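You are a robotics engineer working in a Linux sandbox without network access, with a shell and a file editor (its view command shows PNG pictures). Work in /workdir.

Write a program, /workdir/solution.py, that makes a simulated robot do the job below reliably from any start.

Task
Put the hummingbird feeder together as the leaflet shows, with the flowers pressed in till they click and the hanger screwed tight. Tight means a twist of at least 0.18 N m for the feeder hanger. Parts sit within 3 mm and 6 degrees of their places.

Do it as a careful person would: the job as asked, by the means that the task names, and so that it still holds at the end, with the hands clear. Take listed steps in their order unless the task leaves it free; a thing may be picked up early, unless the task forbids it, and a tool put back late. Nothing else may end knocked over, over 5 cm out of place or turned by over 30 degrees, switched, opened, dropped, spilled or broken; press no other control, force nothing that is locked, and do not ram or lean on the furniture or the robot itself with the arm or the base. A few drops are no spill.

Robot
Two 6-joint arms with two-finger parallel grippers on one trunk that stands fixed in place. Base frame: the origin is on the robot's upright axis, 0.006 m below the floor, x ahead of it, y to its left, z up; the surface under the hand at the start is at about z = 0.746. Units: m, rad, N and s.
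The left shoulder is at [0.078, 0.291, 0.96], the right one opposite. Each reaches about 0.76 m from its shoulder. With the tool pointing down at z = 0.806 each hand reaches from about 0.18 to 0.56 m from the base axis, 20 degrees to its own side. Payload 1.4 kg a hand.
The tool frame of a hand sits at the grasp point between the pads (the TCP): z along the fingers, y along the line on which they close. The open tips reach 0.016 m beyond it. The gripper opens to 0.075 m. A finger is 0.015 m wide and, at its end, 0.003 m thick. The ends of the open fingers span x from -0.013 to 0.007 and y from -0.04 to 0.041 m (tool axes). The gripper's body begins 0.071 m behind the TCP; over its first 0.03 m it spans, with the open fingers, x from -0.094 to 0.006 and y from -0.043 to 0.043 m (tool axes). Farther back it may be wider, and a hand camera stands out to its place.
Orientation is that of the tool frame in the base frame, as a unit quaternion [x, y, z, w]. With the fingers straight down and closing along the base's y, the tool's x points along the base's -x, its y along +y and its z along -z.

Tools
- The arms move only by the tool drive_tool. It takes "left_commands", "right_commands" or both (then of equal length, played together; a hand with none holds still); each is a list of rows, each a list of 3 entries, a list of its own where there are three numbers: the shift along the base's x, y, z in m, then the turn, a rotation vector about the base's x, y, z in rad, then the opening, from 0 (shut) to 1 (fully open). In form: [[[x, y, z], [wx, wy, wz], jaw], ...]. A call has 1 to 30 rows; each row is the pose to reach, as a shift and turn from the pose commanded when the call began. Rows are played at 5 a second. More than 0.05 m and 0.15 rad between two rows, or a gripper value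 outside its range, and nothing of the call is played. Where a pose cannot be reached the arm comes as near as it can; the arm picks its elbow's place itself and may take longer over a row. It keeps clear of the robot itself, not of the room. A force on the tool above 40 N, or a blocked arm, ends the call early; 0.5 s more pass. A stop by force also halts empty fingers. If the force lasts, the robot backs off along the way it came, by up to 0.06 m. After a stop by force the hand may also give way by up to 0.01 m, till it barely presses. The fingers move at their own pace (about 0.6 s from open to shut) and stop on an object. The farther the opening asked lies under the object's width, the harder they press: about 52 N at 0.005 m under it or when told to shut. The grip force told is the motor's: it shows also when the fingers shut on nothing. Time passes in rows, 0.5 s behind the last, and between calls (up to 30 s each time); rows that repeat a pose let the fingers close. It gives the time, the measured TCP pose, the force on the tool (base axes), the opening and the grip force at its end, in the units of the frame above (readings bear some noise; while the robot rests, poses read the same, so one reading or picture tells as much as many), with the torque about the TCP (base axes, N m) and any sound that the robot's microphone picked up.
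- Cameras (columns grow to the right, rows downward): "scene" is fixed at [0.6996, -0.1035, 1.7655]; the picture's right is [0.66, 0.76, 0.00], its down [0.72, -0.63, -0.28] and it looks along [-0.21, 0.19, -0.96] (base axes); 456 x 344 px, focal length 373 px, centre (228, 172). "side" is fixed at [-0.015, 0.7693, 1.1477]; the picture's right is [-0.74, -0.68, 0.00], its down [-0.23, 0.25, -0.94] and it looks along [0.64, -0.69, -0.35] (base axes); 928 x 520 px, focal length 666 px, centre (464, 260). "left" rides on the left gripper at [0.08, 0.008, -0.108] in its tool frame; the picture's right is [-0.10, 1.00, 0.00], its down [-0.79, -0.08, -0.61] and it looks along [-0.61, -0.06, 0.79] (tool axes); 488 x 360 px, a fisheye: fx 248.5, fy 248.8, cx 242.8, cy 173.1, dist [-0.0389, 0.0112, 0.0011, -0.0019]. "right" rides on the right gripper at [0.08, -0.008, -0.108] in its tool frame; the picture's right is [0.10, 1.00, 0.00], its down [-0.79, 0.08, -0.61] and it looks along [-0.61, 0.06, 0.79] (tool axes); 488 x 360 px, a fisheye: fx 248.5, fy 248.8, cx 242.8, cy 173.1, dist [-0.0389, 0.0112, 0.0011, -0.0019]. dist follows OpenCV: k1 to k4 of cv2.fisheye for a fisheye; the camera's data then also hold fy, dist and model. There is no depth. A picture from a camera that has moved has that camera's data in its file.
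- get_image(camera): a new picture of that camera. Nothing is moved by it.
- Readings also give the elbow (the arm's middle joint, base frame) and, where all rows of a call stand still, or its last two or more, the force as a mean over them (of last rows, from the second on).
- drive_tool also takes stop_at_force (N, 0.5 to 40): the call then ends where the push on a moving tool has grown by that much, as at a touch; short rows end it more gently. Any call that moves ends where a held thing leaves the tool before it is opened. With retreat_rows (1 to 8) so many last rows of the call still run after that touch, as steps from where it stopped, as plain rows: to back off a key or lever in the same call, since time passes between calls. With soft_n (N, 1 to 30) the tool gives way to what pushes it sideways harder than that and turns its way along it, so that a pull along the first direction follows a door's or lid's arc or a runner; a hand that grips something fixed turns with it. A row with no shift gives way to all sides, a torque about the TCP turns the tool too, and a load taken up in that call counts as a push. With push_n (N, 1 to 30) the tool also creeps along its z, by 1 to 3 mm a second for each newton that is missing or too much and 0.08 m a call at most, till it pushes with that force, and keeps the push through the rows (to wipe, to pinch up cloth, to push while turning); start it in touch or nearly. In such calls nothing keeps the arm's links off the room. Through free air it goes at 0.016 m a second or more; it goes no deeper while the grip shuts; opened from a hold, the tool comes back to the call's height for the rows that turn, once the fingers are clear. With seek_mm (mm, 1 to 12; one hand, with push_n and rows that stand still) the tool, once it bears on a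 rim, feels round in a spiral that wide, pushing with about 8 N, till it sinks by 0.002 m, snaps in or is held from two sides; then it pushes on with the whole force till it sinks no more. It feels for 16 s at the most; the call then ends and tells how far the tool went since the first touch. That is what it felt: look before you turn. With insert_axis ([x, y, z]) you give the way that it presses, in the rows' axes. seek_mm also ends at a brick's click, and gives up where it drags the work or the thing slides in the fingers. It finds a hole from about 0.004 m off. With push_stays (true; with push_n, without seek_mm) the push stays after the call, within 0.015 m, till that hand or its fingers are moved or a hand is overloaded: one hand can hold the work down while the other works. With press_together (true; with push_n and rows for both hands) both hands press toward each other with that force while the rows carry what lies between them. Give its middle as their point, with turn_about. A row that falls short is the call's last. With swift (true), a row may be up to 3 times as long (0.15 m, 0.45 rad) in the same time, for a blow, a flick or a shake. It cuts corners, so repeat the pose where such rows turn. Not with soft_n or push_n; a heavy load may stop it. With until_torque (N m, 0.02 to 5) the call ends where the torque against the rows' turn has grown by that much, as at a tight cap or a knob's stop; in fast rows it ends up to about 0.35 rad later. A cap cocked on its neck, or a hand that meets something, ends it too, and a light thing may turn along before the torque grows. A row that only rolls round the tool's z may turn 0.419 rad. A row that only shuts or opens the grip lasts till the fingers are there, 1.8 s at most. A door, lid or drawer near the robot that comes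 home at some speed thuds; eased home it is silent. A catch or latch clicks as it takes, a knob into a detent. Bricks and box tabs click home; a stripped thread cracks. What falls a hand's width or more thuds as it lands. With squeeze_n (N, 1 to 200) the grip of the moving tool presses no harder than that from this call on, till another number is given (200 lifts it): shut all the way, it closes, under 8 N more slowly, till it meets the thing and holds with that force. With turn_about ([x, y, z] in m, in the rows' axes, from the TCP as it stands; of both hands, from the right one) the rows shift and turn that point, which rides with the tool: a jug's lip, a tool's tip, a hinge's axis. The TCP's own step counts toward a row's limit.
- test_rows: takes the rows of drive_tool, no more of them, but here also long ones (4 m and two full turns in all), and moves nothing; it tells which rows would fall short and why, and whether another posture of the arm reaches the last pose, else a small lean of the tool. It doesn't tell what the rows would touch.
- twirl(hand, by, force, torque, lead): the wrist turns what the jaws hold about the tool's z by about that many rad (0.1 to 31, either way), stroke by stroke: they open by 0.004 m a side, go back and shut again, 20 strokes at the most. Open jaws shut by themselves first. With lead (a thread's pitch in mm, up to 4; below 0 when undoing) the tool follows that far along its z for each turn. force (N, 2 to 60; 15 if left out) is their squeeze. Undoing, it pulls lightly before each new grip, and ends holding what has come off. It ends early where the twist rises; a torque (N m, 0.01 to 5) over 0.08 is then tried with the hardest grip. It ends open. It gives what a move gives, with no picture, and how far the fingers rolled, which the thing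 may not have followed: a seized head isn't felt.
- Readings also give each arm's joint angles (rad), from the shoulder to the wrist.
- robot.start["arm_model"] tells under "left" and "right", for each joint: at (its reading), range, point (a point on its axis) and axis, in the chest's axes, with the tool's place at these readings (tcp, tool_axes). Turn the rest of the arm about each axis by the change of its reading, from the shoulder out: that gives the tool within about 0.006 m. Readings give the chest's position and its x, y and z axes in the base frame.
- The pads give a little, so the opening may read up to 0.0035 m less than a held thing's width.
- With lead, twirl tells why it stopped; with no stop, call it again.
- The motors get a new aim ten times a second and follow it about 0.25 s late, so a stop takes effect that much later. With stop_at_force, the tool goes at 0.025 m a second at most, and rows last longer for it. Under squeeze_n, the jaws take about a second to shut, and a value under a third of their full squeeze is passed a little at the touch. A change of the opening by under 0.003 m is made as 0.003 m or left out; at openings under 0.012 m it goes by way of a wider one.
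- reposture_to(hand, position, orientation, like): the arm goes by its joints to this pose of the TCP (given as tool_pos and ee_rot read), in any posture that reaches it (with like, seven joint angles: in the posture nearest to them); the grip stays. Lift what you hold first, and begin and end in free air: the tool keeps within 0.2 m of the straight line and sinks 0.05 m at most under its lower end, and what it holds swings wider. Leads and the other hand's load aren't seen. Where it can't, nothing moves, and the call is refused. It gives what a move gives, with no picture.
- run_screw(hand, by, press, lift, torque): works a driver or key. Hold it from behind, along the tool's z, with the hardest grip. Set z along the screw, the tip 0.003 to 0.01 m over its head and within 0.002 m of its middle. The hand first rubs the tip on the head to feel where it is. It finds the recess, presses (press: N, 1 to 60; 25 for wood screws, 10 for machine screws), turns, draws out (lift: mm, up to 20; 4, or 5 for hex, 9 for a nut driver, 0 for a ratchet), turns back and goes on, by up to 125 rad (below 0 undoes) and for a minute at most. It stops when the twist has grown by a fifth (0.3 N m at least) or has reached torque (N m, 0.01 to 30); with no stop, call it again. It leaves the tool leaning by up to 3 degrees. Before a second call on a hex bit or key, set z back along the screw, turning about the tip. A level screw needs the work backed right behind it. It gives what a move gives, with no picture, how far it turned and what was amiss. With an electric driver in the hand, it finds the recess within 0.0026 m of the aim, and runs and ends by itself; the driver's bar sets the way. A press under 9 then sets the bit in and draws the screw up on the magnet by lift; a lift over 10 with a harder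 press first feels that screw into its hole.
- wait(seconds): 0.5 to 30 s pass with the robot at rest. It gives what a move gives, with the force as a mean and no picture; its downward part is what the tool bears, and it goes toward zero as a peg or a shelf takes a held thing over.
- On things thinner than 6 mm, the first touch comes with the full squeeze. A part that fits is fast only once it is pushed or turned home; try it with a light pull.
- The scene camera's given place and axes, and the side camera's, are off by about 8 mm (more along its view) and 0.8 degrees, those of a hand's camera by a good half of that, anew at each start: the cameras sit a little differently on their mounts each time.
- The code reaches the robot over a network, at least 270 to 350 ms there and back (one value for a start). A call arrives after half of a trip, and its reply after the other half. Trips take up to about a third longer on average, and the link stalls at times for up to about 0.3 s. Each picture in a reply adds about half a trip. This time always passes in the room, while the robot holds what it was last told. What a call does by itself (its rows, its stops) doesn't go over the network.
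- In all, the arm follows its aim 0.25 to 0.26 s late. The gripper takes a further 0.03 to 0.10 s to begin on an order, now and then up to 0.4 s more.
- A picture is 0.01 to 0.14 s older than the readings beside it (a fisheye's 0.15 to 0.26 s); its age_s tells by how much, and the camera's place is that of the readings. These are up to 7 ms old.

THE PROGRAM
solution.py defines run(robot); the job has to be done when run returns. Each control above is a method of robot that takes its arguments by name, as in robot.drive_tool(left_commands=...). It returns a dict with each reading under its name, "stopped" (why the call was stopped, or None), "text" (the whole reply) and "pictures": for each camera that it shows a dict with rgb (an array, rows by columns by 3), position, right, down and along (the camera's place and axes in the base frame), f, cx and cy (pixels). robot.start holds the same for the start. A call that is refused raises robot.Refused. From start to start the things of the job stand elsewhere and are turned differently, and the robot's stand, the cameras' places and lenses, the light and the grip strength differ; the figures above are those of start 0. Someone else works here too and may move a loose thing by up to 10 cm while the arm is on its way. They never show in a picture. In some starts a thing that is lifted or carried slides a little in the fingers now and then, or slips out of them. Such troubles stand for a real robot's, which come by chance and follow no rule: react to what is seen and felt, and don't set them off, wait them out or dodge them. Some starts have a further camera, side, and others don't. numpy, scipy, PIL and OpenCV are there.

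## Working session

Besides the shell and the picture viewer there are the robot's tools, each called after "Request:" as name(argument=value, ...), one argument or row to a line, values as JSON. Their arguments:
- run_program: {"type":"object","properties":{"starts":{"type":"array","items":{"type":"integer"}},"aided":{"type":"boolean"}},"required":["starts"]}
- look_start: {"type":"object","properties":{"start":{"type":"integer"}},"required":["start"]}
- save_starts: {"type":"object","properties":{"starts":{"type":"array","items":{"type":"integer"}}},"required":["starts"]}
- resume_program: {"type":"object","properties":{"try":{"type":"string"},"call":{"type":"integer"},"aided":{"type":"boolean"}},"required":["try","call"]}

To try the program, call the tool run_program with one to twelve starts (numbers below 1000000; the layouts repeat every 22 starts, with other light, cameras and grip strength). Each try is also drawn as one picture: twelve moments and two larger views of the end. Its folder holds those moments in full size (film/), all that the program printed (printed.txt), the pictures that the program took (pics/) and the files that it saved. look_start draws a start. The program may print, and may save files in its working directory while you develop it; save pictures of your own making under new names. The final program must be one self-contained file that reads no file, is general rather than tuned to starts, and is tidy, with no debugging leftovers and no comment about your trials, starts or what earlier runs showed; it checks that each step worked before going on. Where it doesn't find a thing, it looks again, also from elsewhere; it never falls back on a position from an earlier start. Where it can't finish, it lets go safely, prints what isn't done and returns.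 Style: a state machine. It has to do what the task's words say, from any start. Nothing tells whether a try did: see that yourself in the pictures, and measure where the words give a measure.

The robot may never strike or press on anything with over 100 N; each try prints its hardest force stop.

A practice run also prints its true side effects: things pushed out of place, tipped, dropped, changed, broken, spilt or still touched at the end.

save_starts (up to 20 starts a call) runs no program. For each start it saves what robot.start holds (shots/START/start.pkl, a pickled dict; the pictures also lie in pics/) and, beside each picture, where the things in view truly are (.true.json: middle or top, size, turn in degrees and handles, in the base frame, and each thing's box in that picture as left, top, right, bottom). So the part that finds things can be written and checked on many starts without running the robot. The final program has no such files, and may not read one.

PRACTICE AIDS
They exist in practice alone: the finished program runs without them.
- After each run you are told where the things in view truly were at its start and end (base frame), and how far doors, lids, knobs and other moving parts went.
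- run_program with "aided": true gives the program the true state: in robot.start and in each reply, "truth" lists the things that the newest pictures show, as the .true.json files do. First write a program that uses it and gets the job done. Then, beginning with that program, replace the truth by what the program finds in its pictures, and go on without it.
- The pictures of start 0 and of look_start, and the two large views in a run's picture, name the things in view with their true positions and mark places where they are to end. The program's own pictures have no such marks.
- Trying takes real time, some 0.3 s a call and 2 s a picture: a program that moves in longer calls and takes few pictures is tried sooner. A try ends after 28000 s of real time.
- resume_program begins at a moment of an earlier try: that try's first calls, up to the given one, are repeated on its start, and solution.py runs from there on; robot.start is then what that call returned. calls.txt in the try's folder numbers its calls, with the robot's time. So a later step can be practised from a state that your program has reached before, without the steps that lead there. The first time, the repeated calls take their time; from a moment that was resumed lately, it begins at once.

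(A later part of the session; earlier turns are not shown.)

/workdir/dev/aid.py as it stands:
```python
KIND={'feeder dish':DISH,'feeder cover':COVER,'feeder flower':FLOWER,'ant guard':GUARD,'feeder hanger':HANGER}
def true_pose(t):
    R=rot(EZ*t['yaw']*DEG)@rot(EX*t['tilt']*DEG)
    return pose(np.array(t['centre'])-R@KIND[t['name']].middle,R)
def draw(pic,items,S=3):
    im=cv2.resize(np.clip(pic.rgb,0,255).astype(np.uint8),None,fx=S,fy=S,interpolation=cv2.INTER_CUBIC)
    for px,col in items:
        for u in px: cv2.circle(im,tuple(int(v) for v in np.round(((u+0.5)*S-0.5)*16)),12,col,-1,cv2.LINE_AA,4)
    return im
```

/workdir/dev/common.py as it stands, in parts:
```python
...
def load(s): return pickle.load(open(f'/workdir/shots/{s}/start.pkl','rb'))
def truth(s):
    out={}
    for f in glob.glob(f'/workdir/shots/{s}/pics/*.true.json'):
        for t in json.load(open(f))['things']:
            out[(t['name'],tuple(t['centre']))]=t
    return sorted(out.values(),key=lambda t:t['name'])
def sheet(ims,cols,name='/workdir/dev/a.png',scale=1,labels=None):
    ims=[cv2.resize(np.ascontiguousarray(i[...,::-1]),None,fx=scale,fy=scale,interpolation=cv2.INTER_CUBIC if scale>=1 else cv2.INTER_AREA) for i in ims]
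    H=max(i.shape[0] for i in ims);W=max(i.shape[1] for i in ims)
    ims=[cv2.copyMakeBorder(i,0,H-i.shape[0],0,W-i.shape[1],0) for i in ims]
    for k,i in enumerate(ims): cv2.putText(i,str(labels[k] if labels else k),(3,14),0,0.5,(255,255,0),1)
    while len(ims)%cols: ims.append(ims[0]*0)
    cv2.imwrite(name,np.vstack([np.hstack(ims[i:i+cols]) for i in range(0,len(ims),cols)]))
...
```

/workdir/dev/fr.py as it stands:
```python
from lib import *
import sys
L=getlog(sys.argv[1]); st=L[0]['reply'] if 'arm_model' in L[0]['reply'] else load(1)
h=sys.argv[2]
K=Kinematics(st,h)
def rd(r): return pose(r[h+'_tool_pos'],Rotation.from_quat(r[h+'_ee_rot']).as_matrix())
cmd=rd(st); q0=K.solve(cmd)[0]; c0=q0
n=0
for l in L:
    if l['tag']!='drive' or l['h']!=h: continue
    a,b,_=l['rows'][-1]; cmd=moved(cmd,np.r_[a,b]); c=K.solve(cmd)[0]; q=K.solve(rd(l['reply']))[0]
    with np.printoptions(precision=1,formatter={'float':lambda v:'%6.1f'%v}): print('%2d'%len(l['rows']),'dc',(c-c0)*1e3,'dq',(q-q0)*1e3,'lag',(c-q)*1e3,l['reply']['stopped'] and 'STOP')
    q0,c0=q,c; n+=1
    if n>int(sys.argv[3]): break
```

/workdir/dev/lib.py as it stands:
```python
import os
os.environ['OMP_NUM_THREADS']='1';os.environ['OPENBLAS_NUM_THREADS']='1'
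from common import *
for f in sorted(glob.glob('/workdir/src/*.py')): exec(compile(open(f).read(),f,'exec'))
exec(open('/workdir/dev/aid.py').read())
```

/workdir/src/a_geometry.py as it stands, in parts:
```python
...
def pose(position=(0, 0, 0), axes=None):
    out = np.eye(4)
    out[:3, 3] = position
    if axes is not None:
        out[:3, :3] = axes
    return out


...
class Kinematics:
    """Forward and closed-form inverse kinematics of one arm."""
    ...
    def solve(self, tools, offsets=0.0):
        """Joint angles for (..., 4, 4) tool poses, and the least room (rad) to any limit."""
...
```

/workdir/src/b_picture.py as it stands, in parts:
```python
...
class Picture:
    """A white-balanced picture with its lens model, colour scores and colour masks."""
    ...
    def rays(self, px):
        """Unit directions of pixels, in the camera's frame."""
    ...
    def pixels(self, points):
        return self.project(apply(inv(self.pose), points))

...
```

```bash
cd /workdir/dev && python3 fr.py 004_start1 left 45; ls ../runs/005_start1; head -c 1500 ../runs/005_start1/calls.txt; tail -40 ../solution.py
```

```text
11 dc [-1403.4 -213.6   96.3  113.9   -4.9 -705.3] dq [-1401.3 -213.8   98.9  108.8   -4.0 -703.4] lag [  -2.1    0.2   -2.6    5.0   -0.9   -1.8] None
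 8 dc [ 944.5   86.8  208.5 -294.9   -2.0  244.0] dq [ 939.9   85.7  205.7 -285.4   -5.5  236.0] lag [   2.5    1.3    0.2   -4.4    2.6    6.1] None
 1 dc [   0.0    0.0    0.0    0.0    0.0    0.0] dq [   0.3    0.4   -0.5    0.1   -0.0    0.3] lag [   2.2    0.9    0.7   -4.6    2.6    5.9] None
 1 dc [   0.0    0.0    0.0    0.0    0.0    0.0] dq [  -1.6    0.4   -3.3   -1.4   -1.4   -1.5] lag [   3.8    0.5    4.0   -3.2    4.0    7.4] None
 1 dc [   0.0    0.0    0.0    0.0    0.0    0.0] dq [  -0.1    1.3   -0.8   -0.4   -0.0   -0.1] lag [   3.9   -0.8    4.8   -2.7    4.0    7.6] None
 1 dc [   0.0    0.0    0.0    0.0    0.0    0.0] dq [   0.1   -1.5    1.5   -2.0    0.3    0.1] lag [   3.8    0.7    3.2   -0.7    3.7    7.5] None
 1 dc [   0.0    0.0    0.0    0.0    0.0    0.0] dq [   0.0    0.0    0.0    0.0    0.0    0.0] lag [   3.8    0.7    3.2   -0.7    3.7    7.5] None
 1 dc [   0.0    0.0    0.0    0.0    0.0    0.0] dq [   0.4    0.6    0.4    1.0   -0.3    4.4] lag [   3.4    0.1    2.8   -1.7    4.0    3.1] None
 5 dc [  35.0  523.3 -471.0  289.9  -10.5 -291.7] dq [  37.7  515.9 -457.3  281.7   -5.5 -284.3] lag [   0.8    7.5  -10.9    6.6   -0.9   -4.4] None
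12 dc [ 785.6 -341.7  252.1 -577.0  185.2 -523.8] dq [ 784.8 -328.3  239.1 -560.9  179.0 -520.0] lag [   1.6   -5.9    2.2   -9.5    5.3   -8.2] None
22 dc [-831.4 -206.9  297.0  291.9 -473.2 2036.2] dq [-824.5 -203.9  293.2  287.6 -461.0 2026.0] lag [  -5.3   -8.9    6.0   -5.2   -6.9    2.0] None
18 dc [-244.1  680.3 -1062.6  232.8 -273.2 -2433.1] dq [-248.6  668.6 -1056.6  227.8 -281.2 -2432.5] lag [  -0.8    2.8   -0.1   -0.2    1.1    1.4] None
 6 dc [ 175.9 -252.5  392.7  -93.7  444.0  577.2] dq [ 173.5 -243.2  389.9 -100.3  443.6  571.9] lag [   1.7   -6.5    2.7    6.5    1.4    6.7] None
 1 dc [   3.5  -36.2   48.4  -28.4  -24.4   -5.7] dq [   2.7  -35.8   46.1  -16.8  -17.9   -1.4] lag [   2.5   -6.9    5.0   -5.1   -5.1    2.4] None
 1 dc [   2.6  -18.0   22.5  -29.2   -3.9   -6.8] dq [   4.4   -9.9   13.6  -17.7   -2.8   -0.8] lag [   0.8  -14.9   13.9  -16.6   -6.1   -3.6] None
 5 dc [ 312.0   -7.3  155.2 -265.6  398.9  -69.6] dq [ 313.7  -28.2  163.1 -274.6  388.3  -70.9] lag [  -1.0    6.0    6.0   -7.7    4.5   -2.3] None
 7 dc [-619.6 -626.8  691.2 -126.5 -508.3    5.8] dq [-618.0 -615.5  691.7 -137.9 -495.5    8.3] lag [  -2.6   -5.3    5.4    3.7   -8.3   -4.7] None
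13 dc [ 462.5 1199.6 -1430.7  523.1 -249.8 1821.0] dq [ 457.4 1191.6 -1442.2  534.9 -252.6 1810.9] lag [   2.5    2.6   16.9   -8.1   -5.4    5.4] None
 6 dc [ 277.1 -905.2 1322.7 -718.3  318.7  -13.7] dq [ 280.1 -896.5 1337.0 -727.4  308.1   -8.0] lag [  -0.4   -6.1    2.5    1.0    5.2   -0.3] None
 3 dc [ 132.6  -43.8   59.9  -39.0  158.0  -30.9] dq [ 128.2  -46.3   60.8  -35.4  161.2  -30.0] lag [   4.0   -3.6    1.7   -2.7    2.0   -1.3] None
 1 dc [  22.4  -21.5  -18.4    8.2   11.7   47.0] dq [  22.2  -20.1  -11.2    5.1    6.5   41.5] lag [   4.2   -5.0   -5.6    0.4    7.1    4.2] None
 1 dc [  29.6   15.0  -36.5   27.0   33.7   11.0] dq [  27.7    1.9  -35.8   21.3   34.3    8.1] lag [   6.1    8.1   -6.3    6.1    6.6    7.1] None
10 dc [-975.1  748.0 -1005.7  772.4 -450.1 -570.9] dq [-969.5  751.7 -1015.0  784.0 -437.6 -563.7] lag [   0.5    4.5    3.1   -5.6   -6.0   -0.1] None
13 dc [ 820.6 -510.3  602.5 -346.1  495.9 -679.0] dq [ 819.9 -495.1  595.1 -342.4  485.7 -672.8] lag [   1.2  -10.8   10.4   -9.3    4.2   -6.3] None
 8 dc [ 143.2  -93.2   52.7   57.1  203.5 -690.4] dq [ 140.8  -99.5   59.7   49.7  204.2 -695.8] lag [   3.6   -4.5    3.4   -1.9    3.6   -0.9] None
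 6 dc [ 188.2  335.0 -424.8   -6.5 -207.6  756.5] dq [ 188.7  325.0 -415.7   -6.2 -203.7  749.4] lag [   3.1    5.5   -5.6   -2.3   -0.3    6.1] None
 6 dc [-380.3 -427.5  752.5 -442.9 -308.3  211.8] dq [-377.7 -416.8  743.3 -441.0 -302.6  216.2] lag [   0.4   -5.2    3.5   -4.1   -6.0    1.7] None
 1 dc [ -18.1   15.9  -26.9   18.0  -43.3  -23.5] dq [ -15.7    1.3  -15.3   11.2  -43.7  -20.6] lag [  -2.0    9.4   -8.1    2.6   -5.6   -1.2] None
 1 dc [ -14.9   -1.9   16.3  -20.5    3.4   21.5] dq [ -11.6    1.3    6.2  -13.2   -2.0   14.1] lag [  -5.4    6.2    2.0   -4.6   -0.1    6.2] None
 4 dc [   6.3  328.6 -450.8  487.7   -8.5  -44.5] dq [  -0.2  328.8 -444.0  480.6   -7.2  -36.6] lag [   1.1    6.0   -4.8    2.5   -1.4   -1.6] None
13 dc [-214.2 -234.0  285.7 -293.6  361.9 1407.2] dq [-212.6 -220.2  276.0 -290.3  359.5 1401.9] lag [  -0.5   -7.7    4.9   -0.8    1.0    3.7] None
19 dc [ 127.8  165.9   -0.7 -839.2 -337.2 -2211.8] dq [ 130.8  150.2   10.6 -835.0 -330.6 -2203.8] lag [  -3.6    8.0   -6.4   -5.1   -5.6   -4.3] None
11 dc [ 453.6  146.7 -530.4 1304.2  377.8 -539.6] dq [ 447.8  153.7 -541.4 1305.3  369.2 -543.7] lag [   2.2    1.0    4.7   -6.2    3.1   -0.2] None
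16 dc [-754.9 -689.5  989.4 -1119.0 -194.8 1218.7] dq [-751.2 -684.8  989.5 -1118.3 -193.8 1216.1] lag [  -1.5   -3.7    4.6   -6.8    2.0    2.4] None
 1 dc [ -14.3   37.2  -41.3   19.8  -24.6    4.0] dq [ -17.5   29.5  -33.1   13.0  -23.7    1.2] lag [   1.7    4.0   -3.6   -0.0    1.2    5.2] None
 1 dc [  13.5    3.1   -5.5   26.9   17.0   57.1] dq [   8.7    2.7   -5.8   23.8   12.2   55.9] lag [   6.5    4.4   -3.3    3.1    6.0    6.3] None
 9 dc [ 157.8  427.9 -736.9  580.2   24.5 -916.2] dq [ 161.2  427.6 -737.1  579.9   27.6 -904.6] lag [   3.1    4.8   -3.0    3.3    2.9   -5.2] None
10 dc [ 325.3  612.4 -772.4  356.5  199.8 -916.2] dq [ 326.6  611.3 -775.5  362.2  197.4 -916.9] lag [   1.7    5.8    0.1   -2.4    5.3   -4.6] None
11 dc [ 538.8 -115.3  185.1  203.5  139.8 1839.6] dq [ 537.9 -115.5  184.5  203.2  145.7 1832.3] lag [   2.6    6.0    0.6   -2.1   -0.6    2.7] None
10 dc [-673.3 -249.7  460.6 -450.1   43.0 -1763.3] dq [-667.9 -246.2  470.0 -453.0   47.0 -1756.9] lag [  -2.8    2.5   -8.8    0.8   -4.5   -3.6] None
16 dc [ 272.8 -254.5  420.1 -174.0 -522.8 2303.3] dq [ 266.8 -244.5  407.6 -169.4 -527.2 2291.1] lag [   3.3   -7.5    3.7   -3.7   -0.1    8.6] None
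 1 dc [   2.9  -11.1    7.9   -5.0  -29.1   26.9] dq [   1.5  -14.8   12.8  -10.1  -25.2   29.5] lag [   4.7   -3.8   -1.2    1.4   -4.0    6.0] None
 1 dc [  34.7   21.1  -39.7   22.8   64.0   -1.9] dq [  35.6   10.5  -38.1   21.3   54.9    2.9] lag [   3.7    6.8   -2.8    2.9    5.1    1.3] None
 9 dc [  -0.3 -234.8  170.3  -59.9  128.6 -979.3] dq [   3.1 -221.3  164.0  -54.8  131.1 -970.0] lag [   0.2   -6.6    3.5   -2.2    2.6   -8.1] None
 9 dc [-517.0  -98.3  285.0 -430.2  -38.2  482.6] dq [-517.3 -106.4  282.9 -429.7  -36.0  464.2] lag [   0.5    1.5    5.6   -2.7    0.5   10.3] None
14 dc [  29.3  698.6 -989.3  634.3 -635.1 -1717.4] dq [  26.8  696.2 -985.4  635.4 -630.7 -1706.3] lag [   3.0    3.9    1.8   -3.8   -3.9   -0.8] None
calls.txt
film
film.png
o.txt
pics
printed.txt
solution.py
1 1.9 s drive_tool
2 3.2 s wait
3 4.5 s wait
4 5.5 s drive_tool
5 6.5 s drive_tool
6 7.5 s drive_tool
7 8.5 s drive_tool
8 9.5 s drive_tool
9 10.5 s drive_tool
10 11.5 s drive_tool
11 12.5 s drive_tool
12 14.9 s drive_tool
13 15.9 s drive_tool
14 16.9 s drive_tool
15 17.9 s drive_tool
16 18.9 s drive_tool
17 19.9 s drive_tool
18 20.9 s drive_tool
19 23.1 s drive_tool
20 24.3 s wait
21 25.6 s wait
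22 26.6 s drive_tool
23 27.6 s drive_tool
24 28.6 s drive_tool
25 29.6 s drive_tool
26 30.7 s drive_tool
27 31.7 s drive_tool
28 32.7 s drive_tool
29 33.7 s drive_tool
30 36.1 s drive_tool
31 37.1 s drive_tool
32 38.1 s drive_tool
33 39.1 s drive_tool
34 40.1 s drive_tool
35 41.1 s drive_tool
36 42.1 s drive_tool
37 44.7 s drive_tool
38 46.0 s wait
39 47.3 s wait
40 48.4 s drive_tool
41 49.4 s drive_tool
42 50.4 s drive_tool
43 51.4 s drive_tool
44 52.5 s drive_tool
45 53.5 s drive_tool
46 54.5 s drive_tool
47 55.5 s drive_tool
48 57.9 s drive_tool
49 58.9 s drive_tool
50 59.9 s drive_tool
51 60.9 s drive_tool
52 61.9 s drive_tool
53 63.0 s drive_tool
54 63.9 s drive_tool
55 66.1 s drive_tool
56 69.9 s drive_tool
57 70.9 s drive_tool
58 71.9 s drive_tool
59 72.9 s drive_tool
60 73.9 s drive_tool
61 74.9 s drive_tool
62 75.9 s drive_tool
63 76.9 s drive_tool
64 80.3 s drive_tool
65 81.6 s wait
66 82.6 s drive_tool
67 99.6 s drive_tool
68 100.9 s wait
69 102.1 s drive_tool
    def rel(s,h,d,w=(0,0,0),jaw=None,step=0.04,hold=0,**k):
        d=np.asarray(d,float);w=np.asarray(w,float)
        if jaw is not None: s.jaw[h]=jaw
        n=int(max(np.linalg.norm(d)/step,np.linalg.norm(w)/0.14))+1
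        return s.drive(h,[(d*min(i,n)/n,w*min(i,n)/n,s.jaw[h]) for i in range(1,n+1+hold)],**k)
    def go(s,h,p,R,**k):
        p0,R0=s.pose(h)
        r=s.rel(h,np.array(p)-p0,lg(R@R0.T),**k)
        p1,R1=s.pose(h)
        if 0: print('go',h,np.array(p),'err mm',((p1-p)*1e3).round(1),'deg',np.degrees(lg(R1@R.T)).round(1),'F',r[h+'_wrist_force'],r['stopped'])
        return r
    def pic(s,c,**k):
        t=time.time(); r=s.r.get_image(camera=c); s.rec('pic',r,cam=c,wall=time.time()-t,**k); return r
    def save(s): pickle.dump(s.log,open('log.pkl','wb'))
def run(robot):
    x=X(robot); h='left'; K=Kinematics(robot.start,h)
    T={t['name']:np.array(t['centre']) for t in robot.start['truth']}
    z0=T['feeder dish'][2]-0.0405
    out=open('o.txt','w')
    def show(tag,G):
        e=step_to(G,pose(*x.pose(h))); print(tag,x.last['t'],(e[:3]*1e3).round(1),(e[3:]/DEG).round(1),x.last[h+'_wrist_force'],x.last['stopped'] or '',file=out)
    for p,R in (([0.33,0.3,0.85],ori(0,10)),([0.6,0.3,0.87],ori(0,35)),([0.35,0.1,0.88],ori(-30,15))):
        G=pose(p,R); x.go(h,p,R); show('go',G)
        for i in range(2): x.last=robot.wait(seconds=0.5); show(' wait',G)
        for i in range(4):
            st=step_to(pose(*x.pose(h)),G); x.rel(h,st[:3],st[3:]); show(' fix',G)
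        for i in range(4): x.rel(h,[0,0,-0.002]); G=moved(G,[0,0,-0.002]); show(' dn2',G)
        x.rel(h,[0,0,-0.015],step=0.002); G=moved(G,[0,0,-0.015]); show(' dn15',G)
        for d in ([0.001,0,0],[0.001,0,0],[-0.001,0,0],[0,0.001,0],[0,0.001,0],[0,-0.001,0]): x.rel(h,d); G=moved(G,d); show(' '+str(d),G)
    G=pose([0.33,0.3,z0+0.05],ori(0,10)); x.go(h,G[:3,3],G[:3,:3],jaw=0.1); show('go',G)
    r=x.rel(h,[0,0,-0.06],step=0.003,stop_at_force=4); show('touch',G); print(r['text'],file=out)
    for i in range(6): x.rel(h,[0,0,-0.003]); show(' press',G)
    x.rel(h,[0,0,0.02]); show('up',G)
    r=x.rel(h,[0,0,0],hold=12,push_n=20); show('push',G); print([l for l in r['text'].split('\n') if 'right' not in l and 'chest' not in l],file=out)
    x.last=robot.wait(seconds=0.5); show(' wait',G)
    x.rel(h,[0,0,0.002]); show('up',G)
    r=x.rel(h,[0,0,0],hold=2,push_n=15,seek_mm=3,insert_axis=[0,0,-1]); show('seek',G); print([l for l in r['text'].split('\n') if 'right' not in l and 'chest' not in l],file=out)
    x.last=robot.wait(seconds=0.5); show(' wait',G)
    x.rel(h,[0,0,0.05]); show('up',G)
    out.close()
```

```bash
cd /workdir && df -h . | tail -1 && cat > dev/v3.py <<'E'
from lib import *
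ims=[]
for s in (12,34,0,5):
    st=load(s)
    for c in('scene','side'):
        pic=Picture(c,st['pictures'][c])
        P=np.vstack([np.linspace([.16,-.41,z],[.16,.41,z],60) for z in(.89,)]+[np.linspace([-.1,y,.89],[.16,y,.89],20) for y in(-.41,.41)]+[np.linspace([.16,y,.75],[.16,y,.89],15) for y in(-.41,.41)])
        ims.append(draw(pic,[(pic.pixels(P),(0,255,0))],S=2 if c=='scene' else 1))
sheet([((i/255.)**.6*255).astype(np.uint8) for i in ims[:6]],2)
for t in truth(12): print(t)
E
cd dev; python3 v3.py
```

```text
/dev/vda        252G  2.1G   80G   3% /
{'name': 'ant guard', 'centre': [0.296, 0.436, 0.753], 'size': [0.048, 0.048, 0.016], 'yaw': -34.0, 'tilt': 0, 'foot_top_z': [0.745, 0.761], 'box': [235, 37, 270, 71]}
{'name': 'feeder cover', 'centre': [0.081, 0.61, 0.76], 'size': [0.136, 0.136, 0.031], 'yaw': -91.0, 'tilt': 0, 'foot_top_z': [0.745, 0.776], 'box': [303, -95, 425, -16]}
{'name': 'feeder dish', 'centre': [0.395, 0.573, 0.785], 'size': [0.187, 0.187, 0.081], 'yaw': 40.0, 'tilt': 0, 'foot_top_z': [0.745, 0.826], 'box': [286, 47, 396, 158]}
{'name': 'feeder flower', 'centre': [0.204, 0.376, 0.756], 'size': [0.024, 0.024, 0.023], 'yaw': -111.0, 'tilt': 0, 'foot_top_z': [0.745, 0.768], 'box': [188, -8, 208, 9]}
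{'name': 'feeder flower', 'centre': [0.661, 0.363, 0.756], 'size': [0.024, 0.024, 0.023], 'yaw': 135.0, 'tilt': 0, 'foot_top_z': [0.745, 0.768], 'box': [234, 220, 245, 232]}
{'name': 'feeder flower', 'centre': [0.415, 0.41, 0.756], 'size': [0.024, 0.024, 0.023], 'yaw': 156.0, 'tilt': 0, 'foot_top_z': [0.745, 0.768], 'box': [239, 122, 253, 137]}
{'name': 'feeder flower', 'centre': [0.519, 0.076, 0.756], 'size': [0.024, 0.024, 0.023], 'yaw': -50.0, 'tilt': 0, 'foot_top_z': [0.745, 0.768], 'box': [98, 187, 108, 199]}
{'name': 'feeder flower', 'centre': [0.25, 0.262, 0.756], 'size': [0.024, 0.024, 0.023], 'yaw': -71.0, 'tilt': 0, 'foot_top_z': [0.745, 0.768], 'box': [121, 41, 140, 60]}
{'name': 'feeder hanger', 'centre': [0.495, 0.384, 0.754], 'size': [0.028, 0.028, 0.074], 'yaw': 31.0, 'tilt': 102, 'foot_top_z': [0.733, 0.775], 'box': [222, 152, 257, 177]}
```

View /workdir/dev/a.png

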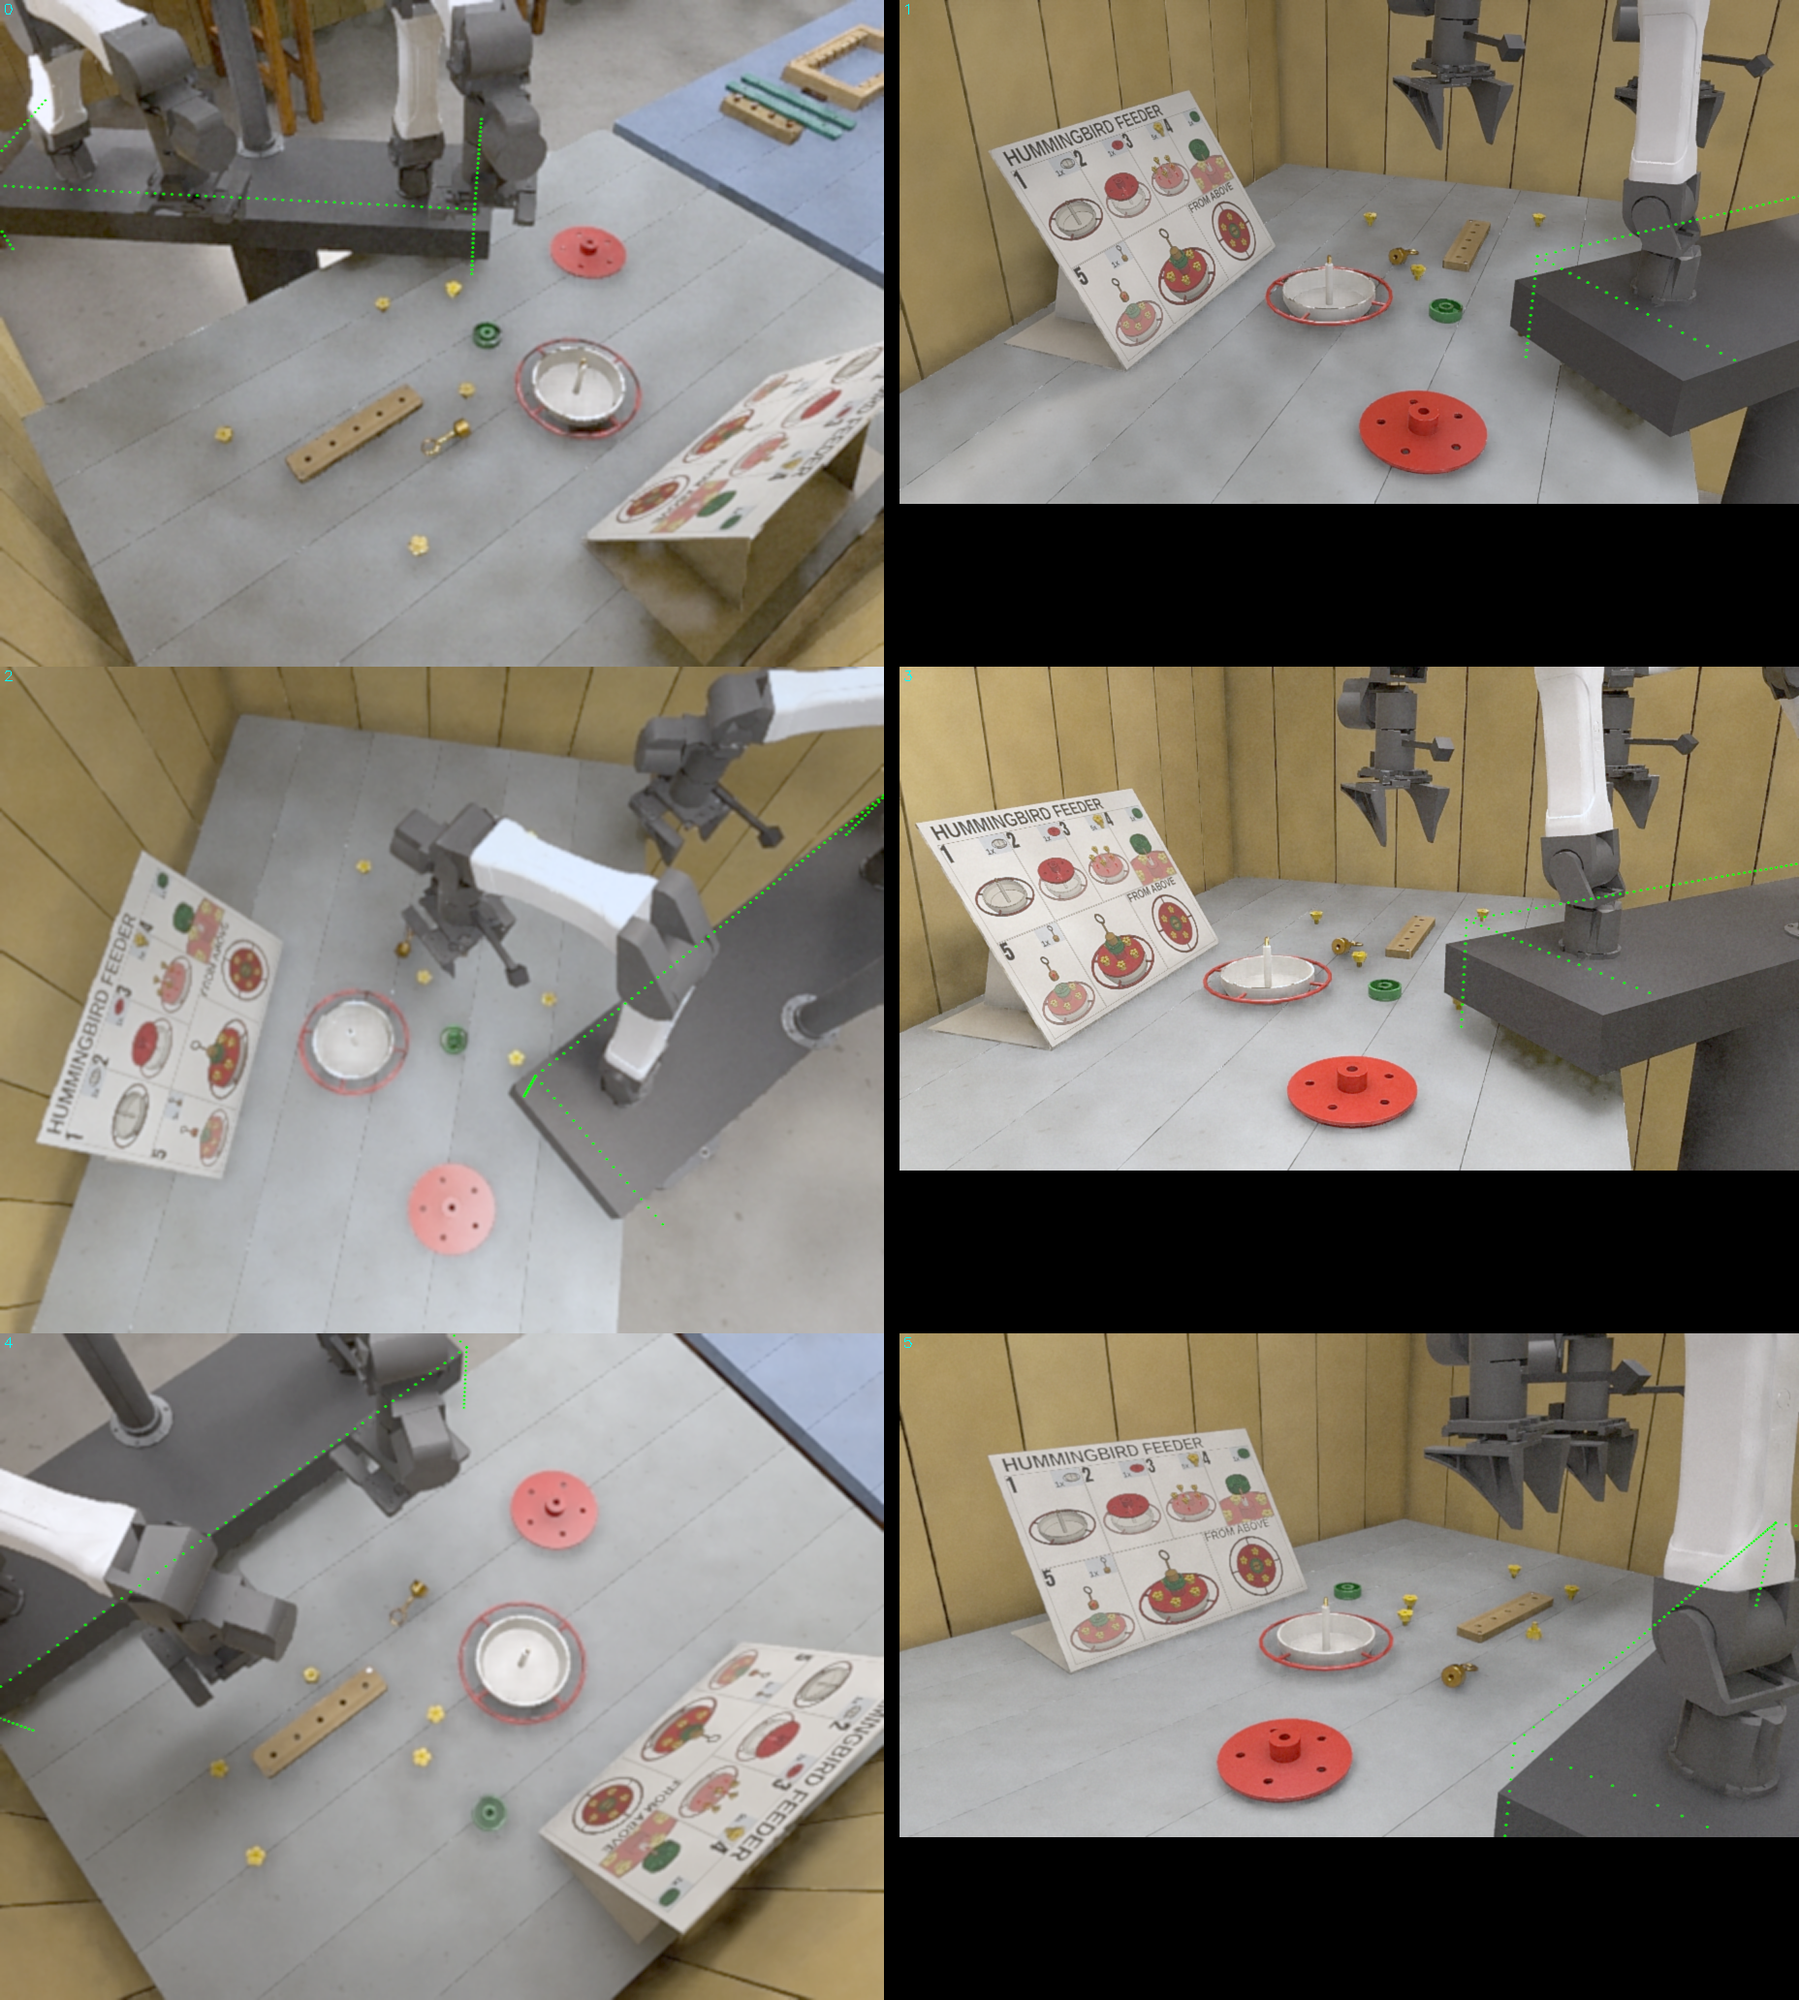

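```bash
cd /workdir/dev && cat > v4.py <<'E'
from lib import *
def tri(obs):
    A=np.zeros((3,3));b=np.zeros(3)
    for s,c,u in obs:
        pic=Picture(c,load(s)['pictures'][c]); u=np.array(u)/.9806/(2 if c=='scene' else 1)
        d=pic.pose[:3,:3]@pic.rays(u); M=np.eye(3)-np.outer(d,d);A+=M;b+=M@pic.pose[:3,3]
    return np.linalg.solve(A,b)
print(tri([(12,'scene',(494,232)),(12,'side',(624,283)),(34,'scene',(516,430)),(34,'side',(553,281)),(0,'side',(606,463))]))
print(tri([(12,'scene',(494,262)),(12,'side',(619,330)),(34,'side',(553,328))]))
print(tri([(12,'side',(794,385)),(34,'scene',(626,558)),(34,'side',(712,351))]))
for s in range(22):
    st=load(s); print(s,st['left_tool_pos'],st['right_tool_pos'],st['right_ee_rot'],st['chest position'])
K=Kinematics(st,'left'); print(K.range,K.points,K.wrist)
E
python3 v4.py
```

```text
[0.1639 0.4366 0.86  ]
[0.1678 0.4337 0.7966]
[-0.0707  0.4377  0.8615]
0 [0.2884, 0.1677, 0.9918] [0.3171, -0.1044, 0.9694] [-0.001, 1.0, 0.005, 0.001] [-0.0001, -0.0, 0.9598]
1 [0.3228, 0.0873, 0.9543] [0.3272, -0.2201, 0.9758] [0.001, 1.0, 0.003, -0.002] [-0.0001, 0.0001, 0.9599]
2 [0.3121, 0.3619, 0.9615] [0.2776, -0.2807, 0.9635] [0.001, 1.0, 0.003, 0.001] [0.0001, -0.0002, 0.96]
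3 [0.2778, 0.4421, 1.0107] [0.2972, -0.1534, 1.0131] [0.001, 1.0, 0.003, 0.0] [-0.0002, 0.0003, 0.9598]
4 [0.2956, 0.1548, 1.0092] [0.2609, -0.463, 0.9614] [0.001, 1.0, -0.005, -0.001] [-0.0001, -0.0001, 0.9601]
5 [0.2854, 0.172, 1.0057] [0.3137, -0.1114, 0.9606] [-0.001, 1.0, 0.003, -0.002] [0.0002, 0.0001, 0.9599]
6 [0.3441, 0.1899, 0.9575] [0.316, -0.109, 0.9573] [0.0, 1.0, 0.004, 0.001] [0.0001, -0.0001, 0.9599]
7 [0.2532, 0.0998, 1.0221] [0.3389, -0.2022, 0.9594] [0.0, 1.0, 0.003, -0.001] [0.0, 0.0001, 0.9601]
8 [0.2719, -0.0125, 0.9558] [0.3317, -0.3012, 0.9551] [-0.004, 1.0, 0.003, 0.0] [0.0, 0.0, 0.96]
9 [0.3027, 0.1432, 0.9832] [0.2753, -0.4432, 0.9843] [0.002, 1.0, -0.008, 0.001] [0.0, -0.0001, 0.9601]
10 [0.3519, 0.1853, 0.9544] [0.3044, -0.1351, 0.9538] [0.001, 1.0, 0.0, -0.003] [-0.0001, 0.0001, 0.9598]
11 [0.2709, 0.0362, 0.9571] [0.32, -0.2316, 0.9564] [0.001, 1.0, 0.004, 0.001] [0.0002, -0.0, 0.9599]
12 [0.3008, 0.4188, 1.0052] [0.2704, 0.037, 0.9663] [-0.003, 1.0, -0.003, 0.0] [-0.0, -0.0, 0.9602]
13 [0.3214, 0.0878, 0.9599] [0.3353, -0.2063, 0.9603] [0.0, 1.0, 0.001, -0.004] [-0.0, -0.0001, 0.9601]
14 [0.3029, 0.1403, 0.9921] [0.3127, -0.1145, 0.957] [-0.001, 1.0, 0.002, -0.002] [0.0, -0.0001, 0.9601]
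15 [0.304, 0.1378, 0.9547] [0.2585, -0.0856, 1.0177] [-0.001, 1.0, 0.0, -0.003] [0.0001, 0.0001, 0.96]
16 [0.2627, 0.0702, 1.002] [0.3173, -0.2327, 0.985] [0.0, 1.0, 0.002, -0.004] [0.0001, 0.0001, 0.96]
17 [0.3476, 0.2721, 0.97] [0.2637, -0.0742, 0.992] [-0.001, 1.0, 0.001, 0.003] [0.0001, -0.0001, 0.9601]
18 [0.2663, 0.0573, 1.0083] [0.3265, -0.2678, 0.9552] [0.001, 1.0, 0.004, 0.007] [-0.0, 0.0, 0.96]
19 [0.2852, 0.4307, 0.9579] [0.2785, -0.1839, 1.0269] [-0.001, 1.0, 0.003, 0.0] [-0.0001, -0.0001, 0.9599]
20 [0.3297, 0.2164, 0.9977] [0.3079, -0.1264, 0.9629] [-0.001, 1.0, 0.002, -0.003] [0.0001, -0.0, 0.9601]
21 [0.2937, 0.1581, 0.9706] [0.3079, -0.1263, 0.9702] [-0.002, 1.0, 0.002, -0.002] [-0.0001, -0.0001, 0.96]
[[-2.5831  3.0194]
 [-1.5359  2.0595]
 [ 0.0349  3.0543]
 [-1.5359  1.5359]
 [ 0.0349  3.1067]
 [-2.0595  2.0595]] [[0.0599 0.2999 0.9191]
 [0.0799 0.2999 0.96  ]
 [0.08   0.2999 1.224 ]
 [0.3249 0.2999 1.284 ]
 [0.3988 0.2999 1.3236]
 [0.4342 0.2999 1.284 ]] [-0.044   0.0001 -0.1663]
```

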